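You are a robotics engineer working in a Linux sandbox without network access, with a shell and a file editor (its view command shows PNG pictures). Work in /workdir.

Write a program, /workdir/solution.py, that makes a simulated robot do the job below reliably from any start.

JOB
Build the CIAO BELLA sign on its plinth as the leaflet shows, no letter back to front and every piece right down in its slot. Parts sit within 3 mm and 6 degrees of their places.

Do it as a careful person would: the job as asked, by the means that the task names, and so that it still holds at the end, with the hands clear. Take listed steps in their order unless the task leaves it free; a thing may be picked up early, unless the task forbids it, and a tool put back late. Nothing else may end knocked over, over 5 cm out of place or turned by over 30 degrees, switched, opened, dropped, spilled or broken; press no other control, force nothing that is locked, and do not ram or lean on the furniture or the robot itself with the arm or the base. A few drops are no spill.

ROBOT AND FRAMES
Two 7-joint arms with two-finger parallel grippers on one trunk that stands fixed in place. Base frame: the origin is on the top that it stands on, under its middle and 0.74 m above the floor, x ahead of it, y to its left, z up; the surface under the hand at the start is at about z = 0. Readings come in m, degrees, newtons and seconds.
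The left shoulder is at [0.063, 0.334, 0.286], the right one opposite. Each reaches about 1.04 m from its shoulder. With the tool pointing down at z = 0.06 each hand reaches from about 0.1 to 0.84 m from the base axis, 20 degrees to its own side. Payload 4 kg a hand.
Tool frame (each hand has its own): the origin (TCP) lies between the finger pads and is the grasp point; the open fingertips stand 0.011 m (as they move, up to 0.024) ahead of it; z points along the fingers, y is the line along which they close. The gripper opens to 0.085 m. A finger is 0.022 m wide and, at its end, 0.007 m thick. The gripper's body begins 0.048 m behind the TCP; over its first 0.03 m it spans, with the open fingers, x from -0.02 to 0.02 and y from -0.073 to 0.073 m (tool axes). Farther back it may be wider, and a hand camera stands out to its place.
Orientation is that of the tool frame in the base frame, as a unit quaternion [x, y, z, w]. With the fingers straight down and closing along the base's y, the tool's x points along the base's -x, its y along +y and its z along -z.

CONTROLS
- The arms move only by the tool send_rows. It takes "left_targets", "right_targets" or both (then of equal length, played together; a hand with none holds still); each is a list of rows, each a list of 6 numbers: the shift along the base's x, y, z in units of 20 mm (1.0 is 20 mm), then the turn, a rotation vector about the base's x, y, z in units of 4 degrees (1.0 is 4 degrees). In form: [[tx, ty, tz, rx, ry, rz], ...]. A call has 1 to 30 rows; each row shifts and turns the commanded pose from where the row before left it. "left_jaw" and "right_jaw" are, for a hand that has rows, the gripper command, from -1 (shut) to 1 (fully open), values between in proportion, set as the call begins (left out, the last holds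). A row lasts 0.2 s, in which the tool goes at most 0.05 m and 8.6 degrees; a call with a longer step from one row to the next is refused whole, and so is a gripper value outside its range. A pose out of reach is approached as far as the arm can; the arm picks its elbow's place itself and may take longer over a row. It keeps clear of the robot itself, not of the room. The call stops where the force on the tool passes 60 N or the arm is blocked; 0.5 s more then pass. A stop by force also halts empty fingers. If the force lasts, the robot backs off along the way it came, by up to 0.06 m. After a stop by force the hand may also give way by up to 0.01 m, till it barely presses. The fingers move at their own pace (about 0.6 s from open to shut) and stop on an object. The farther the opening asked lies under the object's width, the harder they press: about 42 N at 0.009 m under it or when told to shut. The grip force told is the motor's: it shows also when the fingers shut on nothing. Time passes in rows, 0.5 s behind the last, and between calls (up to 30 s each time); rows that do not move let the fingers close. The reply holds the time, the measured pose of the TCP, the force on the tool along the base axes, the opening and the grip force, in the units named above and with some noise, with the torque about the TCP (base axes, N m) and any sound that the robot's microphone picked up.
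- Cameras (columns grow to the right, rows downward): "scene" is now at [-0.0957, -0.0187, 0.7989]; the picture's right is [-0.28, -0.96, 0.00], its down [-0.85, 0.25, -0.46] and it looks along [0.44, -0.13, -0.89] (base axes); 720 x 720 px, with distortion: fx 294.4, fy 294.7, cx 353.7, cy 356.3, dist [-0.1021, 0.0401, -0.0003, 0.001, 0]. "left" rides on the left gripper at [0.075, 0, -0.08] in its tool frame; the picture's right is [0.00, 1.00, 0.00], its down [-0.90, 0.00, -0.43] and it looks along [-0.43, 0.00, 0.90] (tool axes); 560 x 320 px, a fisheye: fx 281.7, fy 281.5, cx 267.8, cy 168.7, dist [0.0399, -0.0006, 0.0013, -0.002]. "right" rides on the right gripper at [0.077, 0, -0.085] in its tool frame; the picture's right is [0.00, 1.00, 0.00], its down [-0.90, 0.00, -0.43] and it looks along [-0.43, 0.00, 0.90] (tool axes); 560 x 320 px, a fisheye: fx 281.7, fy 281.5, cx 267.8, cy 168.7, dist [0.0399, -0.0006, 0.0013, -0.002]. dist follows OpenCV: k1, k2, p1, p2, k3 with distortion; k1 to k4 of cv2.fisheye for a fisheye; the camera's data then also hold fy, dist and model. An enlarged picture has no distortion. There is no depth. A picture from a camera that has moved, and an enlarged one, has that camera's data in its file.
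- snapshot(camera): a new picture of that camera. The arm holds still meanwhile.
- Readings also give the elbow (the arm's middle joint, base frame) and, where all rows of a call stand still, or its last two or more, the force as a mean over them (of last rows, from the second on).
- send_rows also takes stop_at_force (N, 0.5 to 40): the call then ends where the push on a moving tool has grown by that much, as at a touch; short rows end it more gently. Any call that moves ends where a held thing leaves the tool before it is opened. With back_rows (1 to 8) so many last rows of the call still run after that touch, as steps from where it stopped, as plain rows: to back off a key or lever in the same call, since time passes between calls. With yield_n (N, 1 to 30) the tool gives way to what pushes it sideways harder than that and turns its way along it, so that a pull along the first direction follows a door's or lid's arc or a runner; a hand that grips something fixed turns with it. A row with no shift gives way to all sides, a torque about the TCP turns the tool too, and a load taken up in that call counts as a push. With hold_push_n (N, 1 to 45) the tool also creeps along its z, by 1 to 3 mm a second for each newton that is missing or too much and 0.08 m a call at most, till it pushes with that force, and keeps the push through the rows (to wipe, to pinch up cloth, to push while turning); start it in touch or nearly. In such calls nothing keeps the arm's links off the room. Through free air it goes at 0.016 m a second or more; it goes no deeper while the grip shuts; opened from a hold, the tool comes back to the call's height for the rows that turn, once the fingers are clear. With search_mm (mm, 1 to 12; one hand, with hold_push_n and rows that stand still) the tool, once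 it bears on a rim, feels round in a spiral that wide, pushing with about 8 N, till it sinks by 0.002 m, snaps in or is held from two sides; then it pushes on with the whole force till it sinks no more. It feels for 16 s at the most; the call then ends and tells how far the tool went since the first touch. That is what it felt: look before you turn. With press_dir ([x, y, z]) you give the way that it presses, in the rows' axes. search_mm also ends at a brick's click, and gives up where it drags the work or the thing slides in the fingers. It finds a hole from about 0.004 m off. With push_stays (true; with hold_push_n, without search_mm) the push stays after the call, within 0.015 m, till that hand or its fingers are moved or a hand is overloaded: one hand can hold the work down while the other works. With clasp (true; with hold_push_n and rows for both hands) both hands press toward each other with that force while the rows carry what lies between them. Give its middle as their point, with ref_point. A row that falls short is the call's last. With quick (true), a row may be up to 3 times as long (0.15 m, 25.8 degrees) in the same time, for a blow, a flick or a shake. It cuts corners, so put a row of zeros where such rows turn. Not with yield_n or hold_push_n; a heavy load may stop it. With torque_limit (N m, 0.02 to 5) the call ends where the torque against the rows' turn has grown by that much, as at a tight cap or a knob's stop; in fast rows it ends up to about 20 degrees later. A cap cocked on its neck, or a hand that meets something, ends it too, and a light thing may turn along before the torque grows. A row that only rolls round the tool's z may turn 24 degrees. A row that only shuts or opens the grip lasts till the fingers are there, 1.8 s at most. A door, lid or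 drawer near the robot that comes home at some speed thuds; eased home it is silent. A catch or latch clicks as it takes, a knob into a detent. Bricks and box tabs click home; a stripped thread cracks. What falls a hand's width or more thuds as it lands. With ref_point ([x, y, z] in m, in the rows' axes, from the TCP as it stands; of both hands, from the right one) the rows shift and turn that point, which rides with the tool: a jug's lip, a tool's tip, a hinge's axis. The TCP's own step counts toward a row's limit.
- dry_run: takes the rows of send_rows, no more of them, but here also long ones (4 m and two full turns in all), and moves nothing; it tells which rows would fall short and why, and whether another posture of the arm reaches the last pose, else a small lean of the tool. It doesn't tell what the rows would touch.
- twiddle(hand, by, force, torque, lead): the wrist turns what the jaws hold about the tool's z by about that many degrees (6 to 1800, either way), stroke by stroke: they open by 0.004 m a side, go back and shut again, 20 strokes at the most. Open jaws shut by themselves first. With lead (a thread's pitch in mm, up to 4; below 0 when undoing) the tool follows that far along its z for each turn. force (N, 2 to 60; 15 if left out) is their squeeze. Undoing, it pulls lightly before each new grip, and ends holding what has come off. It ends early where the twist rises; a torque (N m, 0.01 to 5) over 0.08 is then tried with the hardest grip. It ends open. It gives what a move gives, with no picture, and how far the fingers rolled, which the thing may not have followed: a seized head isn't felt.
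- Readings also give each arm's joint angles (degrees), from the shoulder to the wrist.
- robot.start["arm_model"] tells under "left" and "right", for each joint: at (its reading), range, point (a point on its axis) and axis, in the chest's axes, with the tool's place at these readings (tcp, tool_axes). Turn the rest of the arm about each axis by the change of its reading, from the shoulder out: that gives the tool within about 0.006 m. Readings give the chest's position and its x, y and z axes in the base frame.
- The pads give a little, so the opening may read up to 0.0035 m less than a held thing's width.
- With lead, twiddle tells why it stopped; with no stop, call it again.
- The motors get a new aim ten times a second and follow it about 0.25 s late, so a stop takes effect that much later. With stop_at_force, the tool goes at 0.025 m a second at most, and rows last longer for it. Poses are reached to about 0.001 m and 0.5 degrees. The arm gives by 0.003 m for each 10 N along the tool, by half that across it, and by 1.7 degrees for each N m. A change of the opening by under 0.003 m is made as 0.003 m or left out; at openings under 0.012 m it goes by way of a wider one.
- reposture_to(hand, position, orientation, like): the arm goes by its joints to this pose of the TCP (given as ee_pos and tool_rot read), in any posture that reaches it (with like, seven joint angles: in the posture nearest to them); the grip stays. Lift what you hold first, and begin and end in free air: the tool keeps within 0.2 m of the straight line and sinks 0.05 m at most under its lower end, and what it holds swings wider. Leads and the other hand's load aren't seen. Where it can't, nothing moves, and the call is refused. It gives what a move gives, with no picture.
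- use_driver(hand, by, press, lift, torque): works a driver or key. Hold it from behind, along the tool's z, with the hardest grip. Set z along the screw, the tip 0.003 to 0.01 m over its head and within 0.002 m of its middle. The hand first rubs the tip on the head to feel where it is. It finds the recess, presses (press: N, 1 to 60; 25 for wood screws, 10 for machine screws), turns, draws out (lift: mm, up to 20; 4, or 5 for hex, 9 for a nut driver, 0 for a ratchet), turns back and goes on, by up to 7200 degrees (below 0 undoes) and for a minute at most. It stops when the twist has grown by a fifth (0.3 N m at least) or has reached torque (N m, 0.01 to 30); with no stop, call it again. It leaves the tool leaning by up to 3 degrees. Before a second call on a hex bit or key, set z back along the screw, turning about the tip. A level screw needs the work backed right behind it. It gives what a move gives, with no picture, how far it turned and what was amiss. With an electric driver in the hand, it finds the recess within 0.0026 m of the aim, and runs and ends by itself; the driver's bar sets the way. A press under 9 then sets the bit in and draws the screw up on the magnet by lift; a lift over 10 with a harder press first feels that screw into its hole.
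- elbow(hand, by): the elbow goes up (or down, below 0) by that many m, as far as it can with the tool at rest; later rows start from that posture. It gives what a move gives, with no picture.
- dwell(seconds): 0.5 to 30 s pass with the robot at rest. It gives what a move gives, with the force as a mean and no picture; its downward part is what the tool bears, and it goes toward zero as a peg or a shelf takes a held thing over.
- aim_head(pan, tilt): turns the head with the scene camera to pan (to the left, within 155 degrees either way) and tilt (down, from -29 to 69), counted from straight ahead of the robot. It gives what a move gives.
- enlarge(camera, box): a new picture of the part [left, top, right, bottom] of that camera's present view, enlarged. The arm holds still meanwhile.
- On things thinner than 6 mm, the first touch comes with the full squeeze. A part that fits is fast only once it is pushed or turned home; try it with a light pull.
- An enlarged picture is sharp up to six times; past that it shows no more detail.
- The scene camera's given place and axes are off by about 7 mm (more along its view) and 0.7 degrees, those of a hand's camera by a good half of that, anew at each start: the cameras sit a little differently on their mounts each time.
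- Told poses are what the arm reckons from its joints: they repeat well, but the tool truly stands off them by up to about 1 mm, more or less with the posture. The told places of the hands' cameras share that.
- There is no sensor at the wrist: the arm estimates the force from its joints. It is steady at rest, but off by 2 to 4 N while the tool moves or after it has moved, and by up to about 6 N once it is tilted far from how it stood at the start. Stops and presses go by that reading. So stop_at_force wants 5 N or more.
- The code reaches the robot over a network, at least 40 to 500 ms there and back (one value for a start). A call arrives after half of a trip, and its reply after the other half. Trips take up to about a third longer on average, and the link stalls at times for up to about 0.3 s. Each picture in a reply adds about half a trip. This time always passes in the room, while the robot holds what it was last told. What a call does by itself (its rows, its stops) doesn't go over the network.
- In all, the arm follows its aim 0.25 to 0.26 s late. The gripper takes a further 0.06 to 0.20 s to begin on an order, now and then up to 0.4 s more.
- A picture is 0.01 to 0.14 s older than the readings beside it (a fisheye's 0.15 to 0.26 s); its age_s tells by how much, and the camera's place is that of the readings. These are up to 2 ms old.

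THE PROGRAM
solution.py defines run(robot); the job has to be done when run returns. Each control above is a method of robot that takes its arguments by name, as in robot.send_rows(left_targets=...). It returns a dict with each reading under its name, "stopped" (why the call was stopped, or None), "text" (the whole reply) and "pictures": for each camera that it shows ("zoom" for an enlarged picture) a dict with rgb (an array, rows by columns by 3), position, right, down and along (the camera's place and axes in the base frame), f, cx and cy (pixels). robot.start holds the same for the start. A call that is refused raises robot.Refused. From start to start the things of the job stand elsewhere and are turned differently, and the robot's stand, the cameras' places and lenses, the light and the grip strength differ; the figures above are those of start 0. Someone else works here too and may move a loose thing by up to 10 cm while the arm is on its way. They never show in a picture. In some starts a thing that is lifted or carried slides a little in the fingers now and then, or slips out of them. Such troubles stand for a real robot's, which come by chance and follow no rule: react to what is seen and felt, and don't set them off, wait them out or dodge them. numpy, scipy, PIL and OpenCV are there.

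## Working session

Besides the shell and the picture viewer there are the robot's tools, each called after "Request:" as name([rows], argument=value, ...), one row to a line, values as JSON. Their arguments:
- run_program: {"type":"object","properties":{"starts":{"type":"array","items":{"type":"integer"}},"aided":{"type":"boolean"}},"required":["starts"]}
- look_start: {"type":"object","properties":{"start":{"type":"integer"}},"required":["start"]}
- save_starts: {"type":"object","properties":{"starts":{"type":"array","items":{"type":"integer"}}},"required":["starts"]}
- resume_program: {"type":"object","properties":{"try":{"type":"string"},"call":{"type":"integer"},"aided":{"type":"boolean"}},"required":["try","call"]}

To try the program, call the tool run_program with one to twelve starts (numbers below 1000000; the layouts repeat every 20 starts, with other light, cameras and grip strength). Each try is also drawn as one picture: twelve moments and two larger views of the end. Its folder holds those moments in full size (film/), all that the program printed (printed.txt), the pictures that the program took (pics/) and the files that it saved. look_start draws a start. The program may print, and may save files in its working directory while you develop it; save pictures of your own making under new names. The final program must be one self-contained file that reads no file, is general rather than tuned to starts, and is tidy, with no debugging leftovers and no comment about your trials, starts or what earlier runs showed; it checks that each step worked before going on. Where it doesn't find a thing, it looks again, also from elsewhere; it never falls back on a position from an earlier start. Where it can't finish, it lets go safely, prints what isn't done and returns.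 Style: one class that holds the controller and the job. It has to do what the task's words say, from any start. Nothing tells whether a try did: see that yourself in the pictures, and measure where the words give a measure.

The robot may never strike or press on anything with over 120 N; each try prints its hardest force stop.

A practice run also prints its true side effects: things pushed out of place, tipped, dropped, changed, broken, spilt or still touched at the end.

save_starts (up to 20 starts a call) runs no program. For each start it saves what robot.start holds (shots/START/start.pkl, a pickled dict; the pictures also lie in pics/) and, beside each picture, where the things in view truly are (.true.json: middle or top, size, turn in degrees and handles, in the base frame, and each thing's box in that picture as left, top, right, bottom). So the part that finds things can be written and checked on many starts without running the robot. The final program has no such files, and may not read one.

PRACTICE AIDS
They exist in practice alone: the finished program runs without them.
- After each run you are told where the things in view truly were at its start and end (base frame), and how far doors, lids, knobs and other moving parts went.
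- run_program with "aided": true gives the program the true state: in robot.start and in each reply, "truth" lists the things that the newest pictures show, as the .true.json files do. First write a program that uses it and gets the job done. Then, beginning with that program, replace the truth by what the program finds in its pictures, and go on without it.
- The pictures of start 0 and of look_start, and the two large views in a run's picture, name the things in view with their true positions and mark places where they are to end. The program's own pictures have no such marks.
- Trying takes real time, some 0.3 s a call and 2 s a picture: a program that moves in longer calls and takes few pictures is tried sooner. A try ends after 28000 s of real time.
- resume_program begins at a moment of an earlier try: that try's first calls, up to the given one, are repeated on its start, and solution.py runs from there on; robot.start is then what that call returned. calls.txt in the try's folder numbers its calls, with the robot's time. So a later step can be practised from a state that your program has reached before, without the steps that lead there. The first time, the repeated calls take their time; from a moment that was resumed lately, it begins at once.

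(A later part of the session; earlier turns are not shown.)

```bash
cd /workdir; grep -v "reposture" runs/024_start57/log.txt | cut -c1-190 | head -60; grep -v "reposture\|survey\|check" runs/023_start53/log.txt | cut -c1-170 | head -50
```

```text
[361 791s] survey (470.0 84.0 0.0 h-96.0 l0.0) 0.75
[361 791s]   forget pink L (224.5 -10.9 38.6 h-89.1 l1.7) d0.74 s0.98
[361 791s]   UNSEATED pink L (224.5 -10.9 38.6 h-89.1 l1.7) d0.74 s0.98 (0.9 -0.2 13.5 h0.8 l1.7)
[361 791s]   forget pink E (224.6 47.6 33.9 h-90.4 l4.3) d0.97 s0.97
[361 791s]   UNSEATED pink E (224.6 47.6 33.9 h-90.4 l4.3) d0.97 s0.97 (0.4 -0.1 8.8 h-0.5 l4.4)
[361 791s]   forget pink B (224.6 106.0 25.0 h-89.9 l0.1) d1.32 s1.00
[361 791s]   UNSEATED pink B (224.6 106.0 25.0 h-89.9 l0.1) d1.32 s1.00 (-0.0 0.0 0.0 h0.0 l0.0)
[362 791s]   rec upright scene 362 [0.228 0.024 0.06 ] pink A h112 l0 d0.71 | pink L h104 l0 d0.74 | pink E h99 l0 d0.74
[362 791s]   rec fallen scene 362 [0.228 0.024 0.06 ] pink E h79 l97 d0.15 | pink E h-98 l96 d0.48 | pink E h-100 l97 d0.55
[362 791s]   + scene pink E (220.1 92.3 49.4 h79.2 l97.2) d0.15 s0.97 
[362 791s]   check L0.74 L0.11 A0.08 E0.97 C0.16 A0.11 I0.16 B1.32
[364 791s] inspect [ 0.286 -0.097  0.121]
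[368 797s]   rec upright right 368 [ 0.221 -0.019  0.06 ] pink L h-80 l0 d0.47 | pink B h-96 l0 d0.58 | pink E h-85 l0 d0.62
[368 797s]   rec fallen right 368 [ 0.221 -0.019  0.06 ] pink L h-96 l50 d0.34 | pink L h80 l51 d0.38 | pink L h-89 l97 d0.43
[368 797s]   rec leaning right 368 [ 0.221 -0.019  0.06 ] pink L h-88 l27 d0.15 | pink L h-90 l22 d0.22 | pink L h83 l51 d0.36
[368 797s]   + right pink L (225.5 -6.1 31.5 h-88.2 l27.0) d0.15 s0.90 
[368 797s] inspect [ 0.323 -0.06   0.03 ]
[372 831s]   rec upright right 372 [0.336 0.002 0.03 ] blue O h89 l0 d0.59 | blue C h91 l0 d0.61 | blue A h110 l0 d0.64
[372 831s]   rec fallen right 372 [0.336 0.002 0.03 ] blue O h87 l2 d0.59 | blue O h-111 l95 d0.65 | blue O h89 l90 d0.77
[372 831s]   rec leaning right 372 [0.336 0.002 0.03 ] blue O h87 l9 d0.49 | blue O h-105 l135 d0.62 | blue O h96 l62 d0.65
[372 831s]   + right blue O? (336.1 -5.4 27.7 h86.9 l9.5) d0.49 s0.96 
[372 831s] inspect [ 0.331 -0.007  0.059]
[374 846s]   forget blue O? (336.1 -5.4 27.7 h86.9 l9.5) d0.49 s0.96
[376 846s]   rec fallen right 376 [ 0.312 -0.014  0.12 ] blue O h-136 l95 d0.84
[376 846s]   rec leaning right 376 [ 0.312 -0.014  0.12 ] blue O h-120 l152 d0.71 | blue O h-87 l152 d0.81 | blue O h-71 l97 d0.83
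[376 846s]   + right blue O? (281.8 -24.2 155.7 h-119.8 l152.4) d0.71 s0.43 
[376 846s] inspect [ 0.296 -0.029  0.127]
[378 858s]   forget blue O? (281.8 -24.2 155.7 h-119.8 l152.4) d0.71 s0.43
[380 858s]   rec upright right 380 [0.312 0.026 0.12 ] blue A h168 l0 d0.78 | blue C h97 l0 d0.90
[380 858s]   rec fallen right 380 [0.312 0.026 0.12 ] blue O h-22 l95 d1.02
[380 858s]   rec leaning right 380 [0.312 0.026 0.12 ] blue O h-113 l136 d0.80 | blue O h-44 l136 d0.80 | blue O h38 l34 d0.82
[380 858s]   + right blue A? (299.5 22.0 90.8 h168.4 l0.1) d0.78 s0.44 
[380 858s] inspect [0.299 0.022 0.123]
[386 886s]   forget blue A? (299.5 22.0 90.8 h168.4 l0.1) d0.78 s0.44
[387 886s] holders left (282.0 356.0 0.0 h76.0 l0.0) (266.0 -332.0 0.0 h84.0 l0.0)
[388 886s]   + left blue O? (328.7 -6.3 16.5 h87.9 l0.2) d0.17 s0.94 
[388 886s] inspect [ 0.49 -0.11  0.03]
[394 903s] inspect [ 0.329 -0.006  0.048]
[398 918s]   forget blue O? (328.7 -6.3 16.5 h87.9 l0.2) d0.17 s0.94
[400 918s]   rec upright right 400 [ 0.336 -0.01   0.03 ] blue C h93 l0 d0.53 | blue O h89 l0 d0.56 | blue C h-93 l0 d0.59
[400 918s]   rec fallen right 400 [ 0.336 -0.01   0.03 ] blue O h88 l0 d0.55 | blue O h87 l90 d0.77 | blue O h147 l90 d0.87
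[400 918s]   rec leaning right 400 [ 0.336 -0.01   0.03 ] blue O h87 l9 d0.30 | blue O h176 l144 d0.52 | blue O h-75 l130 d0.59
[400 918s]   + right blue O (337.5 -5.4 13.1 h86.9 l8.8) d0.30 s0.97 
[400 918s] plans 0 cpu 2 blue O (337.5 -5.4 13.1 h86.9 l8.8) d0.30 s0.97
[404 943s] APPROACH True blue O (337.5 -5.4 13.1 h86.9 l8.8) d0.30 s0.97 right lean 0 w0 cost -2.5 (389.5 -35.3 13.1 h86.9 l8.8) [ 49.  25.  -0. 103.  -0.  52. -49.]
[405 943s]   loose blue O (327.8 -7.2 16.0 h87.9 l0.3) d0.34 s0.89 moved [-2.2  9.   4.3]
[406 947s]   follow  off [-0.   0.5  0. ] F [0.4, -2.0, -0.7] w 0.0 33.7 3.5s
[408 950s]   follow 5 STOP off [0.4 0.1 7.4] F [0.4, -0.4, 0.5] w 0.0 32.4 2.0s
[409 957s]   follow 5 [0, 0, -1]  off [ -1.   -0.4 -19.5] F [0.4, -1.3, 0.5] w 0.0 33.4 6.7s
[410 959s]   forget blue O (327.8 -7.2 16.0 h87.9 l0.3) d0.34 s0.89
[415 967s] survey (470.0 84.0 0.0 h-96.0 l0.0) 0.75
[415 967s] holders scene (282.0 368.0 0.0 h72.0 l0.0) (266.0 -332.0 0.0 h84.0 l0.0)
[416 967s]   rec upright scene 416 [ 0.37  -0.015  0.03 ] blue C h-74 l0 d0.35 | blue O h105 l0 d0.41 | blue O h129 l0 d0.44
[416 967s]   rec fallen scene 416 [ 0.37  -0.015  0.03 ] blue O h64 l90 d0.14 | blue O h109 l0 d0.36 | blue O h113 l90 d0.41
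[416 967s]   + scene blue O? (334.9 -10.0 9.1 h64.4 l89.9) d0.14 s0.33 
[416 967s]   check L0.13 A0.08 C0.14 A0.11 I0.13
[418 967s] inspect [ 0.364 -0.024  0.009]
[421 982s]   forget blue O? (334.9 -10.0 9.1 h64.4 l89.9) d0.14 s0.33
[423 982s]   rec upright right 423 [ 0.341 -0.027  0.03 ] blue O h2 l0 d0.77 | blue A h152 l0 d0.81 | blue O h142 l0 d0.82
[423 982s]   rec fallen right 423 [ 0.341 -0.027  0.03 ] blue O h66 l91 d0.17 | blue O h66 l90 d0.45 | blue O h-11 l96 d0.50
[280 553s]   rec upright scene 280 [0.131 0.342 0.03 ] blue O h165 l0 d0.58 | blue O h19 l0 d0.67 | blue A h137 l0 d0.69
[280 553s]   rec fallen scene 280 [0.131 0.342 0.03 ] blue C h-174 l90 d0.40 | blue C h-139 l90 d0.49 | blue C h-89 l51 d0.63
[280 553s]   rec leaning scene 280 [0.131 0.342 0.03 ] blue C h170 l70 d0.56 | blue C h178 l101 d0.59 | blue C h-68 l75 d0.66
[280 553s]   + scene blue C? (130.8 337.5 8.9 h-174.5 l90.0) d0.40 s0.28 
[282 553s] inspect [0.128 0.369 0.009]
[284 579s]   forget blue C? (130.8 337.5 8.9 h-174.5 l90.0) d0.40 s0.28
[286 579s]   rec fallen left 286 [0.154 0.355 0.03 ] blue C h-175 l91 d0.22 | blue C h110 l97 d0.64
[286 579s]   rec leaning left 286 [0.154 0.355 0.03 ] blue C h-175 l92 d0.30 | blue C h-175 l92 d0.31 | blue C h151 l98 d0.66
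[286 579s]   + left blue C (132.3 337.8 9.0 h-175.0 l91.0) d0.22 s0.94 
[286 579s] plans 0 cpu 1 blue C (132.3 337.8 9.0 h-175.0 l91.0) d0.22 s0.94
[289 611s] APPROACH True blue C (132.3 337.8 9.0 h-175.0 l91.0) d0.22 s0.94 left lean 45 w0 cost 0.9 (132.8 577.8 9.0 h-175.0 l91.0) [-56.  43.  28. 133. -26.  58. -71.]
[290 611s]   loose blue C (131.5 337.5 8.3 h-175.4 l90.6) d0.13 s0.82 moved [ 0.9 -0.7 -0.2]
[291 613s]   follow  off [ 0.3  0.3 -0.5] F [0.2, -2.7, -0.2] w 0.0 22.9 1.8s
[293 616s]   follow 5 STOP off [ 0.5  5.8 10.8] F [1.0, -2.9, 0.9] w 0.0 22.3 1.5s
[294 622s]   follow 5 [0, 0, -1]  off [  0.2  -1.8 -16.8] F [0.3, -5.5, 4.7] w 0.0 22.5 6.6s
[295 624s]   forget blue C (131.5 337.5 8.3 h-175.4 l90.6) d0.13 s0.82
[301 627s]   rec upright left 301 [0.137 0.402 0.03 ] blue C h133 l0 d0.70 | blue I h142 l0 d0.75 | blue O h132 l0 d0.77
[301 627s]   rec fallen left 301 [0.137 0.402 0.03 ] blue C h-174 l90 d0.21 | blue C h174 l89 d0.70 | blue C h129 l0 d0.71
[301 627s]   rec leaning left 301 [0.137 0.402 0.03 ] blue C h-174 l91 d0.24 | blue C h-174 l91 d0.25 | blue C h-174 l151 d0.58
[301 627s]   + left blue C (134.0 374.1 8.0 h-173.8 l90.2) d0.21 s0.95 
[301 627s] plans 0 cpu 1 blue C (134.0 374.1 8.0 h-173.8 l90.2) d0.21 s0.95
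[304 660s] APPROACH True blue C (134.0 374.1 8.0 h-173.8 l90.2) d0.21 s0.95 left lean 50 w0 cost 0.5 (84.2 460.8 8.0 h-173.8 l90.2) [-64.  42.  19. 130. -20.  63.  12.]
[305 660s]   loose blue C (134.4 373.7 8.2 h-173.9 l90.5) d0.11 s0.97 moved [-0.3  0.2 -0.4]
[306 662s]   follow  off [-0.2  1.5 -0.9] F [1.4, -3.1, -0.9] w 0.0 23.0 1.7s
[308 664s]   follow 5 STOP off [ 0.2  0.1 15.4] F [0.5, -1.6, -0.8] w 0.0 22.1 1.4s
[309 670s]   follow 5 [0, 0, -1]  off [ 1.  -0.4 -4.3] F [2.2, -4.0, 3.5] w 0.0 22.8 6.4s
[310 672s]   forget blue C (134.4 373.7 8.2 h-173.9 l90.5) d0.11 s0.97
[316 675s]   rec upright left 316 [0.1   0.472 0.03 ] blue I h1 l0 d0.75 | blue I h67 l0 d0.76 | blue C h77 l0 d0.77
[316 675s]   rec fallen left 316 [0.1   0.472 0.03 ] blue C h180 l91 d0.34 | blue C h180 l90 d0.62
[316 675s]   rec leaning left 316 [0.1   0.472 0.03 ] blue C h178 l91 d0.33 | blue C h-179 l102 d0.36 | blue C h160 l131 d0.49
[316 675s]   + left blue C (83.4 444.2 1.3 h178.4 l91.5) d0.33 s0.87 
[316 675s] plans 0 cpu 1 blue C (83.4 444.2 1.3 h178.4 l91.5) d0.33 s0.87
[319 703s] APPROACH True blue C (83.4 444.2 1.3 h178.4 l91.5) d0.33 s0.87 left lean 25 w0 cost 0.4 (193.9 634.5 1.3 h178.4 l91.5) [-67.  25.  24. 138. -14.  45.  13.]
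[320 703s]   loose blue C (85.9 444.2 5.3 h179.0 l92.0) d0.19 s0.95 moved [-2.5  4.  -0.1]
[321 705s]   follow  off [-0.4  0.5 -0.2] F [0.1, -1.0, 1.1] w 0.0 22.5 1.9s
[323 708s]   follow 5  off [ 0.1  0.3 -0.3] F [0.1, -1.6, 0.5] w 0.0 22.3 1.8s
[324 710s]   forget blue C (85.9 444.2 5.3 h179.0 l92.0) d0.19 s0.95
[329 712s]   rec upright scene 329 [0.167 0.397 0.03 ] blue O h13 l0 d0.53 | blue A h-2 l0 d0.58 | blue C h-164 l0 d0.59
[329 712s]   rec fallen scene 329 [0.167 0.397 0.03 ] blue C h-176 l90 d0.37 | blue C h-89 l51 d0.51 | blue C h91 l98 d0.53
[329 712s]   rec leaning scene 329 [0.167 0.397 0.03 ] blue C h-172 l90 d0.45 | blue C h157 l76 d0.61 | blue C h91 l143 d0.62
[329 712s]   + scene blue C? (166.4 392.8 9.0 h-176.5 l90.0) d0.37 s0.30 
[331 712s] inspect [0.164 0.425 0.009]
[333 739s]   forget blue C? (166.4 392.8 9.0 h-176.5 l90.0) d0.37 s0.30
[335 739s]   rec fallen left 335 [0.183 0.405 0.03 ] blue C h-178 l91 d0.25 | blue C h107 l99 d0.69 | blue C h-106 l98 d0.72
[335 739s]   rec leaning left 335 [0.183 0.405 0.03 ] blue C h-178 l91 d0.28 | blue C h-178 l91 d0.28 | blue C h171 l93 d0.44
[335 739s]   + left blue C (167.2 393.3 8.2 h-177.8 l90.7) d0.25 s0.93 
[338 760s] APPROACH True blue C (167.2 393.3 8.2 h-177.8 l90.7) d0.25 s0.93 left lean 46 w50 cost 7.8 (460.0 260.0 16.0 h-30.0 l0.0) [-61.  39.  15. 132. -25.  58.   6.]
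[339 760s]   loose blue C (166.8 393.4 8.0 h-179.0 l90.7) d0.13 s0.97 moved [ 0.4 -0.2  0.1]
[342 766s]   follow  off [-0.1  0.2 -0.4] F [-0.3, -1.7, 0.6] w 0.05 27.7 1.8s
[349 779s]   held d0.25 slid [-0.4  1.6 -1.6] [ 0.6  0.2 -0.1] 
```

View /workdir/runs/024_start57/film.png

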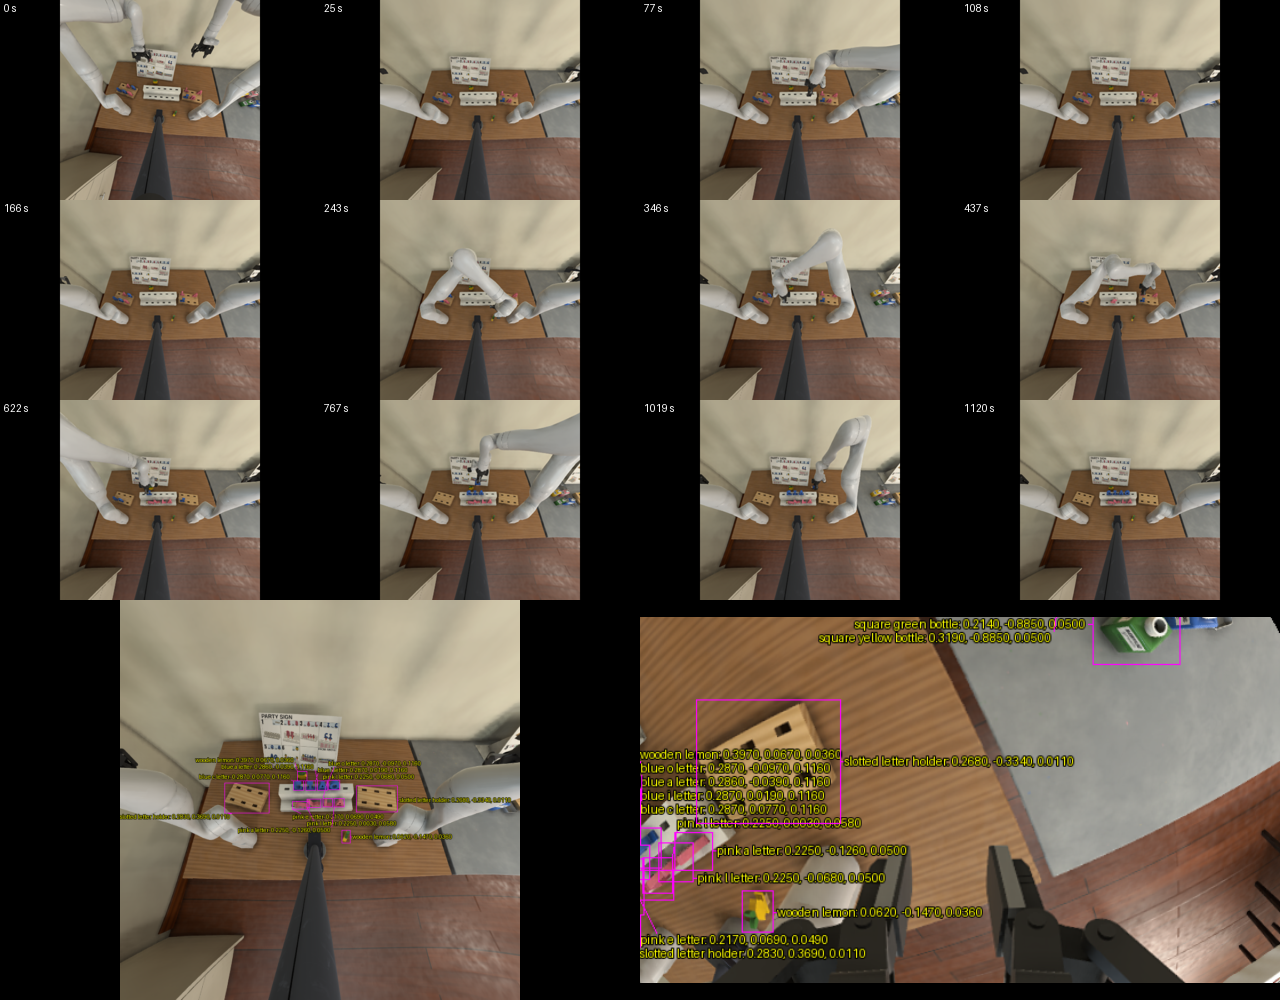

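```bash
cd /workdir && cat build.sh && wc -l src/*.py && cat src/a_geom.py
```

```text
#!/bin/bash
# build.sh          -> solution.py (final) and dev/sol.py
# build.sh dev [f]  -> solution.py with the harness (and an experiment file) appended
cd /workdir
cat src/[a-z]_*.py > dev/sol.py
if [ "$1" = dev ]; then cat dev/sol.py dev/harness.py $2 > solution.py; elif [ "$1" = final ]; then cp dev/sol.py solution.py; fi
   690 src/a_geom.py
   273 src/b_motion.py
   378 src/c_vision.py
   243 src/d_search.py
   190 src/e_plan.py
   280 src/f_job.py
  2054 total
"""Builds the CIAO BELLA sign: each piece is found by its shape and set in its slot.

Poses are 4 x 4 matrices in metres. The frame of a piece, and that of the plinth, has x along
the reading direction, y to the back and z up; a piece's origin is the underside of its foot.
"""
from collections import Counter
from contextlib import suppress
from functools import partial
from itertools import islice, pairwise, product, takewhile
from types import SimpleNamespace

import cv2
import numpy as np
from numpy.linalg import inv, norm
from scipy.linalg import block_diag
from scipy.ndimage import gaussian_filter1d
from scipy.spatial.transform import Rotation

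MM = 1e-3
HANDS = ("left", "right")
IDENTITY = np.eye(4)
NO_POINTS = np.empty((0, 3))

# The leaflet's steps in their order, as (piece, (step of the plinth, slot from the left)).
LEAFLET_ORDER = (
    ("pink B", ("low", 0)), ("pink E", ("low", 1)),
    ("pink L", ("low", 2)), ("pink L", ("low", 3)), ("pink A", ("low", 4)),
    ("blue C", ("high", 1)), ("blue I", ("high", 2)),
    ("blue A", ("high", 3)), ("blue O", ("high", 4)),
    ("yellow lemon", ("high", 0)), ("yellow lemon", ("high", 5)),
)
KINDS = Counter(kind for kind, _ in LEAFLET_ORDER)
PATIENCE = 14  # how many tries a slot gets; one that goes wrong counts double

# Sizes of the kit.
PLINTH_HALF = (0.185, 0.057)
RISER_Y = 0.001
STEPS = {"low": (5, -0.033, 0.026), "high": (6, 0.029, 0.092)}  # slots, their y, their z
SLOT_PITCH = 0.058
SLOT_HALF = (0.0122, 0.0062)
TAB = 0.016
THICKNESS = 0.016
FOOT = (0.05, 0.018, 0.006)
HOLDER_HALF, HOLDER_TOP = (0.105, 0.06), 0.022
LEAFLET_HALF, LEAFLET_LENGTH, LEAFLET_LEAN = 0.21, 0.297, 27

# Vision.
HEAD_TILT, HEAD_PANS = 65, (0, 15, -15)
COLOURS = {  # ranges of hue, each with the least saturation
    "pink": [(-32, 11, 0.3)], "blue": [(195, 250, 0.33)],
    "yellow": [(36, 62, 0.78), (60, 150, 0.36)], "wood": [(17, 42, 0.36)]}
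PIECE_COLOURS = ("pink", "blue", "yellow")
CLEAR_DOUBT, SURE_DOUBT, LOST_DOUBT = 0.17, 0.35, 0.65  # how much pictures speak against a piece
FAIR_AGREEMENT = 0.62  # the share of the plinth's edges that a picture has to bear out
DARK = (12, 24)  # the brightness from which a colour begins to show, and shows fully
RELIEF_CELL = 0.00025
ATTITUDES = {  # first guesses for each shape, their error (mm, degrees), and a doubt on top
    "upright": (3, ((10, 10, 3), (0.3, 0.3, 15)), 0.0),
    "fallen": (4, ((10, 10, 1.5), (1, 1, 15)), 0.01),
    "leaning": (8, (15, 15), 0.06)}

# The hand and the arm.
PINCH = 0.012  # from the TCP to the part of the pads that holds a piece
PAD_HALF = 0.011
APPROACH = 0.06  # how far over its grasp a hand stops to look
ARRIVAL, HOVER = 0.096, 0.046  # the same for a piece over its place
SPARE = 0.013  # how much wider than a piece the fingers open
FULL_OPENING = 0.085
TOOL_LEAN = 60  # how far from straight down the fingers may point to take or leave a piece
TOUCHES = (  # the tilt and roll of the fingertips on a piece, and how far aside they are
    (0, 0, 0), (0, 0, 0.003), (0, 0, 0.007), (25, 0, 0), (25, 0, 0.007), (50, 0, 0), (45, 90, 0))
DETOUR_COST = 5.0  # the least that a plan by way of the table costs
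LINK_RADIUS = 0.048
JOINT_LOW = np.array([-150, -60, -1, 14, -150, 12, -160])
JOINT_HIGH = np.array([150, 100, 1, 143, 150, 113, 160])


def require(condition, trouble):
    if not condition:
        raise RuntimeError(trouble)


# Poses.

def shift(x=0.0, y=0.0, z=0.0):
    pose = np.eye(4)
    pose[:3, 3] = x, y, z
    return pose


def turn(axis, degrees):
    i, j = {"x": (1, 2), "y": (2, 0), "z": (0, 1)}[axis]
    cos, sin = np.cos(np.radians(degrees)), np.sin(np.radians(degrees))
    pose = np.eye(4)
    pose[i, i], pose[i, j], pose[j, i], pose[j, j] = cos, -sin, sin, cos
    return pose


def frame(origin, rotation):
    pose = shift(*origin)
    pose[:3, :3] = rotation
    return pose


def from_twist(twist):
    return frame(twist[:3], Rotation.from_rotvec(twist[3:]).as_matrix())


def to_twist(pose):
    return np.r_[pose[:3, 3], Rotation.from_matrix(pose[:3, :3]).as_rotvec()]


def apart(a, b):
    """The distance (m) and the angle (degrees) between two poses."""
    twist = to_twist(inv(a) @ b)
    return norm(twist[:3]), np.degrees(norm(twist[3:]))


def blend(a, b, share):
    return a @ from_twist(share * to_twist(inv(a) @ b))


def line(start, end, stride=0.04):
    """Poses on the straight way to an end, each no more than a row from the last."""
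    distance, angle = apart(start, end)
    count = int(max(distance / stride, angle / 8)) + 1
    return [blend(start, end, share) for share in np.arange(1, count + 1) / count]


def way_out(pose, height, distance, shoulder):
    """Poses from one up to a height, and on by a distance toward where an arm moves freely."""
    path = [pose]
    if pose[2, 3] < height:
        path += line(pose, shift(z=height - pose[2, 3]) @ pose)
    point = path[-1][:3, 3]
    toward = np.clip(point - shoulder, (0.3, -0.35, 0), (0.45, 0.35, 1)) + shoulder - point
    if distance and norm(toward) > 0.02:
        path += line(path[-1], shift(*min(distance, norm(toward)) * unit(toward)) @ path[-1])
    return path


def to_rows(path):
    """The rows of send_rows that lead from the first pose of a path through the others."""
    turns = Rotation.from_matrix([b[:3, :3] @ a[:3, :3].T for a, b in pairwise(path)])
    return np.hstack([np.diff([pose[:3, 3] for pose in path], axis=0) / 0.02,
                      turns.as_rotvec(degrees=True) / 4]).tolist()


def moved(pose, points):
    return np.asarray(points) @ pose[:3, :3].T + pose[:3, 3]


def unit(vectors):
    return vectors / np.maximum(norm(vectors, axis=-1, keepdims=True), 1e-12)


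def dot(a, b):
    return np.sum(a * b, axis=-1)


def ramp(values, zero, one):
    return np.clip((values - zero) / (one - zero), 0, 1)


def lean(pose):
    """How far the z of a pose is from upright, in degrees."""
    return np.degrees(np.arccos(np.clip(pose[2, 2], -1, 1)))


def heading(pose):
    return np.degrees(np.arctan2(pose[1, 0], pose[0, 0]))


def squared(pose, height=0.0):
    """A pose set exactly upright at a height."""
    return shift(*pose[:2, 3], height) @ turn("z", heading(pose))


def backed(tool, distance):
    """A tool pose drawn up as steeply as it can be without shifting the fingers sideways."""
    return shift(*distance * unit((0, 0, 1) - tool[2, 1] * tool[:3, 1])) @ tool


def ball(centre, radius):
    return centre + radius * unit(np.array(list(product((-1, 0, 1), repeat=3))))


def spread_out(points, gap):
    """The points that keep a gap from all those before them."""
    taken = []
    for point in points:
        if all(norm(point - other) > gap for other in taken):
            taken.append(point)
            yield point


def subset(table, keep):
    return SimpleNamespace(**{name: rows[keep] for name, rows in vars(table).items()})


# Solids are boxes with rounded edges: (pose, half sizes, radius).

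def box(pose, low, high):
    low, high = np.array(low), np.array(high)
    return pose @ shift(*(low + high) / 2), (high - low) / 2, 0.0


def rod(a, b, radius):
    a, b = np.array(a, float), np.array(b, float)
    rotation = Rotation.align_vectors([b - a], [[0, 0, 1]])[0].as_matrix()
    return frame((a + b) / 2, rotation), np.array([0, 0, norm(b - a) / 2]), radius


def placed(pose, solids):
    return [(pose @ own, half, radius) for own, half, radius in solids]


def stacked(solids):
    poses, halves, radii = (np.array(part) for part in zip(*solids))
    return SimpleNamespace(into=inv(poses), half=halves, radius=radii)


def within(stack, points):
    """The points in the frame of each solid of a stack, as solids by axes by points."""
    return stack.into[:, :3, :3] @ points.T + stack.into[:, :3, 3:]


def distances(stack, points):
    """How far each point is from each solid, below zero inside."""
    beyond = np.abs(within(stack, points)) - stack.half[..., None]
    outside = np.sqrt(np.sum(np.maximum(beyond, 0) ** 2, axis=1))
    return outside + np.minimum(beyond.max(axis=1), 0) - stack.radius[:, None]


def least_gap(stack, points):
    """The least distance of points from solids, told up to 0.03 m."""
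    middle = points.mean(axis=0)
    near = distances(stack, middle[None])[:, 0] < norm(points - middle, axis=1).max() + 0.03
    return distances(subset(stack, near), points).min(initial=0.03)


def hidden(solids, points, eye):
    """Which points have a solid between themselves and the eye."""
    stack = stacked(solids)
< truncated lines 293-432 >
...39)),
        "O": ([(8, arc(0, 29, 22.5, 29, 0, 360)[1:], arc(0, 29, 11.5, 18, 360, 0)[1:])],
              True, (0, 42)),
        "lemon": ([(8, half_lemon + mirrored(half_lemon)), (6, leaf), (6, mirrored(leaf))],
                  True, (0, 22)),
    }


def edge_points(a, b, spacing):
    count = max(1, round(norm(b - a) / spacing))
    return a + (b - a) * ((np.arange(count) + 0.5) / count)[:, None]


def edge_table(edges):
    """Joins edges into arrays with a row for each point. An edge is (points, its direction, the
    normals of its two faces, the direction away from the body)."""
    names = ("point", "along", "first", "second", "away")
    table = SimpleNamespace(**{
        name: np.vstack([np.broadcast_to(edge[i], edge[0].shape) for edge in edges])
        for i, name in enumerate(names)})
    table.crease = dot(table.first, table.second) < 0.8
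    return table


def prism_edges(half, loop, spacing=3 * MM):
    """The edges that a loop in x and z makes when it is drawn out along y."""
    across = np.array([0.0, 1.0, 0.0])
    corners = np.insert(loop, 1, 0, axis=1)
    along = unit(np.roll(corners, -1, axis=0) - corners)
    outward = np.cross(across, along)
    for i, (a, b) in enumerate(zip(corners, np.roll(corners, -1, axis=0))):
        for side in (across, -across):
            points = edge_points(a, b, spacing) + side * half
            yield points, along[i], outward[i], side, outward[i] + side
        if outward[i - 1] @ along[i] < 0:
            ridge = edge_points(a - across * half, a + across * half, spacing)
            yield ridge, across, outward[i - 1], outward[i], outward[i - 1] + outward[i]


def inside(relief, points):
    """Which points lie in a piece, given the map of its half thickness over x and z."""
    cells = np.rint((points[..., ::2] + 0.04) / RELIEF_CELL).astype(int).clip(0, len(relief) - 1)
    return np.abs(points[..., 1]) < relief[cells[..., 1], cells[..., 0]]


def stable_stances(outlines):
    """The turns in which a piece stays on a level surface: on a face or on a side of its hull."""
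    outlines = [loop.astype(np.float32) for loop in outlines]
    area, *moments = (sum(cv2.moments(loop)[name] for loop in outlines)
                      for name in ("m00", "m10", "m01"))
    middle, corners = np.divide(moments, area), cv2.convexHull(np.vstack(outlines))[:, 0]
    stances = [turn("x", 90), turn("x", -90)]
    for a, b in zip(corners, np.roll(corners, -1, axis=0)):
        length, along = norm(b - a), unit(b - a)
        if length > 0.01 and -0.003 < (middle - a) @ along < length + 0.003:
            stances.append(turn("y", np.degrees(np.arctan2(along[1], along[0]))))
    return stances


def piece_model(parts, symmetric, pinch):
    """All that vision and planning need to know of one shape."""
    foot = (8.85, [(-24.85, -5.9), (24.85, -5.9), (24.85, 0), (-24.85, 0)])
    prisms = [(half * MM, [np.array(loop) * MM + (0, FOOT[2]) for loop in loops])
              for half, *loops in parts + [foot]]
    tab = np.array([(-0.012, 0), (-0.012, -TAB), (0.012, -TAB), (0.012, 0)])
    relief = np.zeros((480, 480))
    for half, loops in prisms + [(0.006, [tab])]:
        cells = [np.rint((loop + 0.04) / RELIEF_CELL).astype(np.int32) for loop in loops]
        relief = np.maximum(relief, cv2.fillPoly(np.zeros_like(relief), cells, half - 0.3 * MM))
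    edges = edge_table([edge for half, loops in prisms for loop in loops
                        for edge in prism_edges(half, loop)])
    covered = inside(relief, edges.point + 0.6 * MM * edges.first - 0.5 * MM * edges.second)
    outlines = [loops[0] for _, loops in prisms] + [tab]
    rim = np.insert(np.vstack([edge_points(a, b, 0.5 * MM) for loop in outlines
                               for a, b in zip(loop, np.roll(loop, -1, axis=0))]), 1, 0, axis=1)
    body = rim[rim[:, 2] > FOOT[2] + MM]
    solids = [box(IDENTITY, (body[:, 0].min(), -THICKNESS / 2, FOOT[2]),
                  (body[:, 0].max(), THICKNESS / 2, body[:, 2].max())),
              box(IDENTITY, np.multiply(FOOT, (-0.5, -0.5, 0)), np.multiply(FOOT, (0.5, 0.5, 1))),
              box(IDENTITY, (-0.012, -0.006, -TAB), (0.012, 0.006, 0))]
    faces = list(face_grasps(np.array([pinch[0] * MM, 0, pinch[1] * MM + FOOT[2]])))
    return SimpleNamespace(
        prisms=prisms, edges=subset(edges, ~covered), relief=cv2.erode(relief, np.ones((5, 5))),
        solids=solids, skin=skin(solids, 0.01), tab=skin(solids[2:], 1), symmetric=symmetric,
        hull=np.vstack([edges.point, skin(solids[1:], 1)]),
        middle=np.array([0, 0, body[:, 2].max() / 2]), face_grasps=faces,
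        grasps=[*faces, *foot_grasps(), *rim_grasps(rim)], stances=stable_stances(outlines))


def rested(model, pose, height=0.0):
    """A pose of a piece, shifted up or down till its lowest point is at a height."""
    return shift(z=height - moved(pose, model.hull)[:, 2].min()) @ pose


def middle_of(piece):
    return moved(piece.pose, piece.model.middle)


def is_level(piece):
    """Whether a piece is turned as it would stand or lie on a level surface."""
    return any(piece.pose[2, :3] @ stance[2, :3] > np.cos(np.radians(3))
               for stance in piece.model.stances)


def on_ground(model, pose, expected_error):
    """An estimate of a loose piece, with its error about its middle along the room's axes."""
    return estimate(pose, expected_error, frame(model.middle, pose[:3, :3].T))


def turned(model, a, b):
    """The angle between two poses of a piece, which may look the same from behind."""
    return min(apart(a, b @ turn("z", flip))[1] for flip in (0, 180)[:1 + model.symmetric])


def slid_guesses(tool, grip):
    """Estimates of a held piece: where it was in the fingers, and where it may have slid to."""
    downward = -backed(tool, 1)[:3, 3] + tool[:3, 3]
    for slide, angle in ((0, 0), (7, 0), (14, 0), (7, 9), (7, -9), (14, 9), (14, -9), (21, 0),
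                         (-7, 0), (7, 20), (7, -20)):
        pinch = tool @ shift(z=PINCH)
        pose = shift(*slide * MM * downward) @ pinch @ turn("y", angle) @ inv(pinch) @ tool @ grip
        yield estimate(pose, error((4, 0.4, 4), (0.5, 5, 0.5)), inv(grip))


def raised_guesses(seat):
    """Estimates of a piece in a slot: right down, and ever higher."""
    yield estimate(seat, error(0.1, 0.2))
    for height in (0.004, 0.01, TAB):
        yield estimate(seat @ shift(z=height), error((0.5, 0.5, 3), (1, 2, 1)))


def facing_cost(piece, before, after):
    """The cost of turning an upright letter round so that it shows its other face."""
    is_letter = piece.model.symmetric and piece.colour != "yellow"
    upright = max(lean(before), lean(after)) < 30
    return 8 * (is_letter and upright and before[:3, 0] @ after[:3, 0] < 0.1)


def plan_for(piece, hold, pose, slot, cost):
    """A plan to take a piece with a hold to a pose: in a slot, or with none on the table."""
    cost += apart(piece.pose, pose)[0]
    return SimpleNamespace(piece=piece, hand=hold.hand, grasp=hold.grasp, pose=pose, slot=slot,
                           cost=cost)


def slot_pose(step, index):
    count, y, z = STEPS[step]
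    return shift((index - (count - 1) / 2) * SLOT_PITCH, y, z)


def plinth_edges():
    """The rims of the plinth's slots, and those of its edges that stand out against the table."""
    (length, depth), low, high = PLINTH_HALF, STEPS["low"][2], STEPS["high"][2]
    profile = np.array([(-depth, 0), (depth, 0), (depth, high), (RISER_Y, high), (RISER_Y, low),
                        (-depth, low)])
    edges = [[moved(turn("z", 90), part) for part in edge]
             for edge in prism_edges(length, profile, 8 * MM)]
    up, corners = np.array([0.0, 0.0, 1.0]), [(-1, -1, 0), (1, -1, 0), (1, 1, 0), (-1, 1, 0)]
    for _, slot in LEAFLET_ORDER:
        rim = moved(slot_pose(*slot), np.multiply(corners + corners[:1], (*SLOT_HALF, 0)))
        for a, b in pairwise(rim):
            inward = np.cross(up, unit(b - a))
            edges.append((edge_points(a, b, 3 * MM), unit(b - a), inward, up, inward))
    table = edge_table(edges)
    table.crease = np.all(np.abs(table.point[:, :2]) < np.subtract(PLINTH_HALF, MM), axis=1)
    riser = table.crease & (np.abs(table.point[:, 1] - RISER_Y) < MM)
    return subset(table, ~riser & (table.point[:, 2] > MM))


def plinth_model():
    """The plinth's solids, its edges, and pairs of points of which the first looks whiter."""
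    (length, depth), solids, pairs = PLINTH_HALF, [], []
    for step, front, back in (("low", -depth, RISER_Y), ("high", RISER_Y, depth)):
        count, y, z = STEPS[step]
        solids.append(box(IDENTITY, (-length, front, 0), (length, back, z)))
        pairs += [moved(slot_pose(step, index), [(side * 0.018, 0, 0), (side * 0.007, 0, 0)])
                  for index in range(count) for side in (-1, 1)]
        pairs += [((side * (length - 0.005), y + dy, z), (side * (length + 0.01), y + dy, z))
                  for side in (-1, 1) for dy in (-0.012, 0.012)]
    for x in np.linspace(-0.174, 0.174, 7):
        pairs += [((x, depth - 0.005, STEPS["high"][2]), (x, depth + 0.006, STEPS["high"][2])),
                  ((x, 0.005 - depth, STEPS["low"][2]), (x, -depth - 0.012, 0))]
    return SimpleNamespace(edges=plinth_edges(), solids=solids, pairs=np.array(pairs), relief=None)


def holder_pairs():
    """Pairs of points just within and just without the border of a holder's top."""
    length, depth = HOLDER_HALF
    pairs = []
    for side in (-1, 1):
        pairs += [[(x, side * (depth + offset), HOLDER_TOP) for offset in (-0.005, 0.006)]
                  for x in np.linspace(-0.095, 0.095, 9)]
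        pairs += [[(side * (length + offset), y, HOLDER_TOP) for offset in (-0.005, 0.006)]
                  for y in np.linspace(-0.05, 0.05, 6)]
    return np.array(pairs)


def leaflet_pairs():
    """Pairs of points just within and just without the border of the leaning leaflet."""
    pairs = [((side * (LEAFLET_HALF - 0.005), 0, z), (side * (LEAFLET_HALF + 0.007), 0, z))
             for side in (-1, 1) for z in np.linspace(0.02, LEAFLET_LENGTH - 0.02, 8)]
    for x in np.linspace(-0.19, 0.19, 8):
        pairs += [((x, 0, 0.006), (x, 0, -0.008)),
                  ((x, 0, LEAFLET_LENGTH - 0.006), (x, 0, LEAFLET_LENGTH + 0.008))]
    return moved(turn("x", -LEAFLET_LEAN), pairs)


# Estimates and pictures.

def error(millimetres, degrees):
    """The expected error of a pose along and about its three axes."""
    return np.r_[np.ones(3) * millimetres * MM, np.radians(np.ones(3) * degrees)]


def estimate(pose, expected_error, pivot=IDENTITY):
    """A pose that pictures may correct, by about an error in a pivot frame that rides on it."""
    lever = np.eye(6)
    lever[:3, 3:] = np.cross(pivot[:3, 3], np.eye(3))
    weight = block_diag(pivot[:3, :3].T, pivot[:3, :3].T) @ lever / expected_error[:, None]
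    return SimpleNamespace(pose=pose, prior=pose, weight=weight)


def expect(thing, guess):
    vars(thing).update(vars(guess))


def told_pose(picture):
    axes = np.column_stack([picture["right"], picture["down"], picture["along"]])
    return frame(picture["position"], Rotation.from_matrix(axes).as_matrix())


def to_pixels(view, points):
    """Where an undistorted picture shows points that are given in the camera's frame."""
    return points[..., :2] / np.maximum(points[..., 2:], 1e-3) * view.f + view.centre


def to_rays(view, pixels):
    return np.insert((pixels - view.centre) / view.f, 2, 1, axis=-1)


def sampled(image, pixels, outside=0.0):
    return cv2.remap(image, pixels.astype(np.float32), None, cv2.INTER_LINEAR,
                     borderValue=(outside,) * 3)


def colour_share(rgb, colour, gloss=1.0):
    """How surely each pixel has one of the colours of the job, from 0 to 1. With a gloss, that
    many times paler will do."""
    hue, saturation, value = cv2.split(cv2.cvtColor(rgb, cv2.COLOR_RGB2HSV))
    saturation *= gloss
    share = 0
    for low, high, palest in COLOURS[colour]:
        off = np.abs((hue - (low + high) / 2 + 180) % 360 - 180) - (high - low) / 2
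        share = np.maximum(share, ramp(off, 4, -4) * ramp(saturation, palest - 0.05, palest + 0.05))
    return (share * ramp(value, *DARK)).astype(np.float32)


def edge_offsets(profiles, margin, colour, outline):
    """Where in each run of pixels a thing of a colour has its edge, counted from the middle, and
    whether it shows one. The runs lead outward and have a margin at both ends."""
    slope = gaussian_filter1d(profiles, 1.5, axis=1, order=1)[:, margin:-margin]
    inner, outer = profiles[:, :-2 * margin], profiles[:, 2 * margin:]
    if colour == "white":
        fitting = ramp(inner.min(axis=2) / (inner.max(axis=2) + 1), 0.5, 0.62)
        sharpness, contrast = -slope[..., 2], (inner - outer)[..., 2] / (inner[..., 2] + 20)
    else:
        share = colour_share(profiles, colour)
        own, beyond = share[:, :-2 * margin], share[:, 2 * margin:]
        fitting = own * np.where(outline[:, None], 1 - 0.75 * beyond, beyond)
        sharpness = norm(slope, axis=2)
        contrast = norm(inner - outer, axis=2) / (norm(inner, axis=2) + 30)
    rows, last = np.arange(len(profiles)), slope.shape[1] - 1
    nearness = 1 - 0.5 * np.linspace(-1, 1, last + 1) ** 2
    best = np.argmax(np.maximum(sharpness, 0) * fitting * nearness, axis=1)
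    for _ in range(3):
        nearby = np.clip(best[:, None] + (-1, 0, 1), 0, last)
        best = nearby[rows, np.argmax(sharpness[rows[:, None], nearby], axis=1)]
    before, peak, after = (sharpness[rows, np.clip(best + i, 0, last)] for i in (-1, 0, 1))
    exact = best + 0.5 * (after - before) / np.maximum(2 * peak - before - after, 1e-6)
    found = ((fitting * contrast)[rows, best] > 0.035) & (best > 0) & (best < last)
    return exact.clip(0, last) - last / 2, found


def raised(points, eye, height):
    """Points drawn toward the eye till they are not under a height."""
    share = np.clip((height - points[..., 2:]) / (eye[2] - points[..., 2:]), 0, 1)
    return points + share * (eye - points)


def silhouette(model, to_camera, view, size):
    """The pixels that the coloured part of a piece covers."""
    image = np.zeros((size, size), np.uint8)
    for half, loops in model.prisms:
        faces = [[np.rint(16 * to_pixels(view, moved(to_camera, np.insert(loop, 1, y, axis=1))))
                  .astype(np.int32) for loop in loops] for y in (-half, half)]
        cv2.fillPoly(image, faces[0], 1, shift=4)
        for front, back in zip(*faces):
            for wall in np.stack([front, np.roll(front, 1, 0), np.roll(back, 1, 0), back], axis=1):
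                cv2.fillConvexPoly(image, wall, 1, shift=4)
    if inv(to_camera)[2, 3] < 0:
        tab = np.rint(16 * to_pixels(view, moved(to_camera, model.tab))).astype(np.int32)
        cv2.fillConvexPoly(image, cv2.convexHull(tab), 0, shift=4)
    return image


def grown(mask, pixels):
    return cv2.dilate(mask, cv2.getStructuringElement(cv2.MORPH_ELLIPSE, (2 * pixels + 1,) * 2))
```

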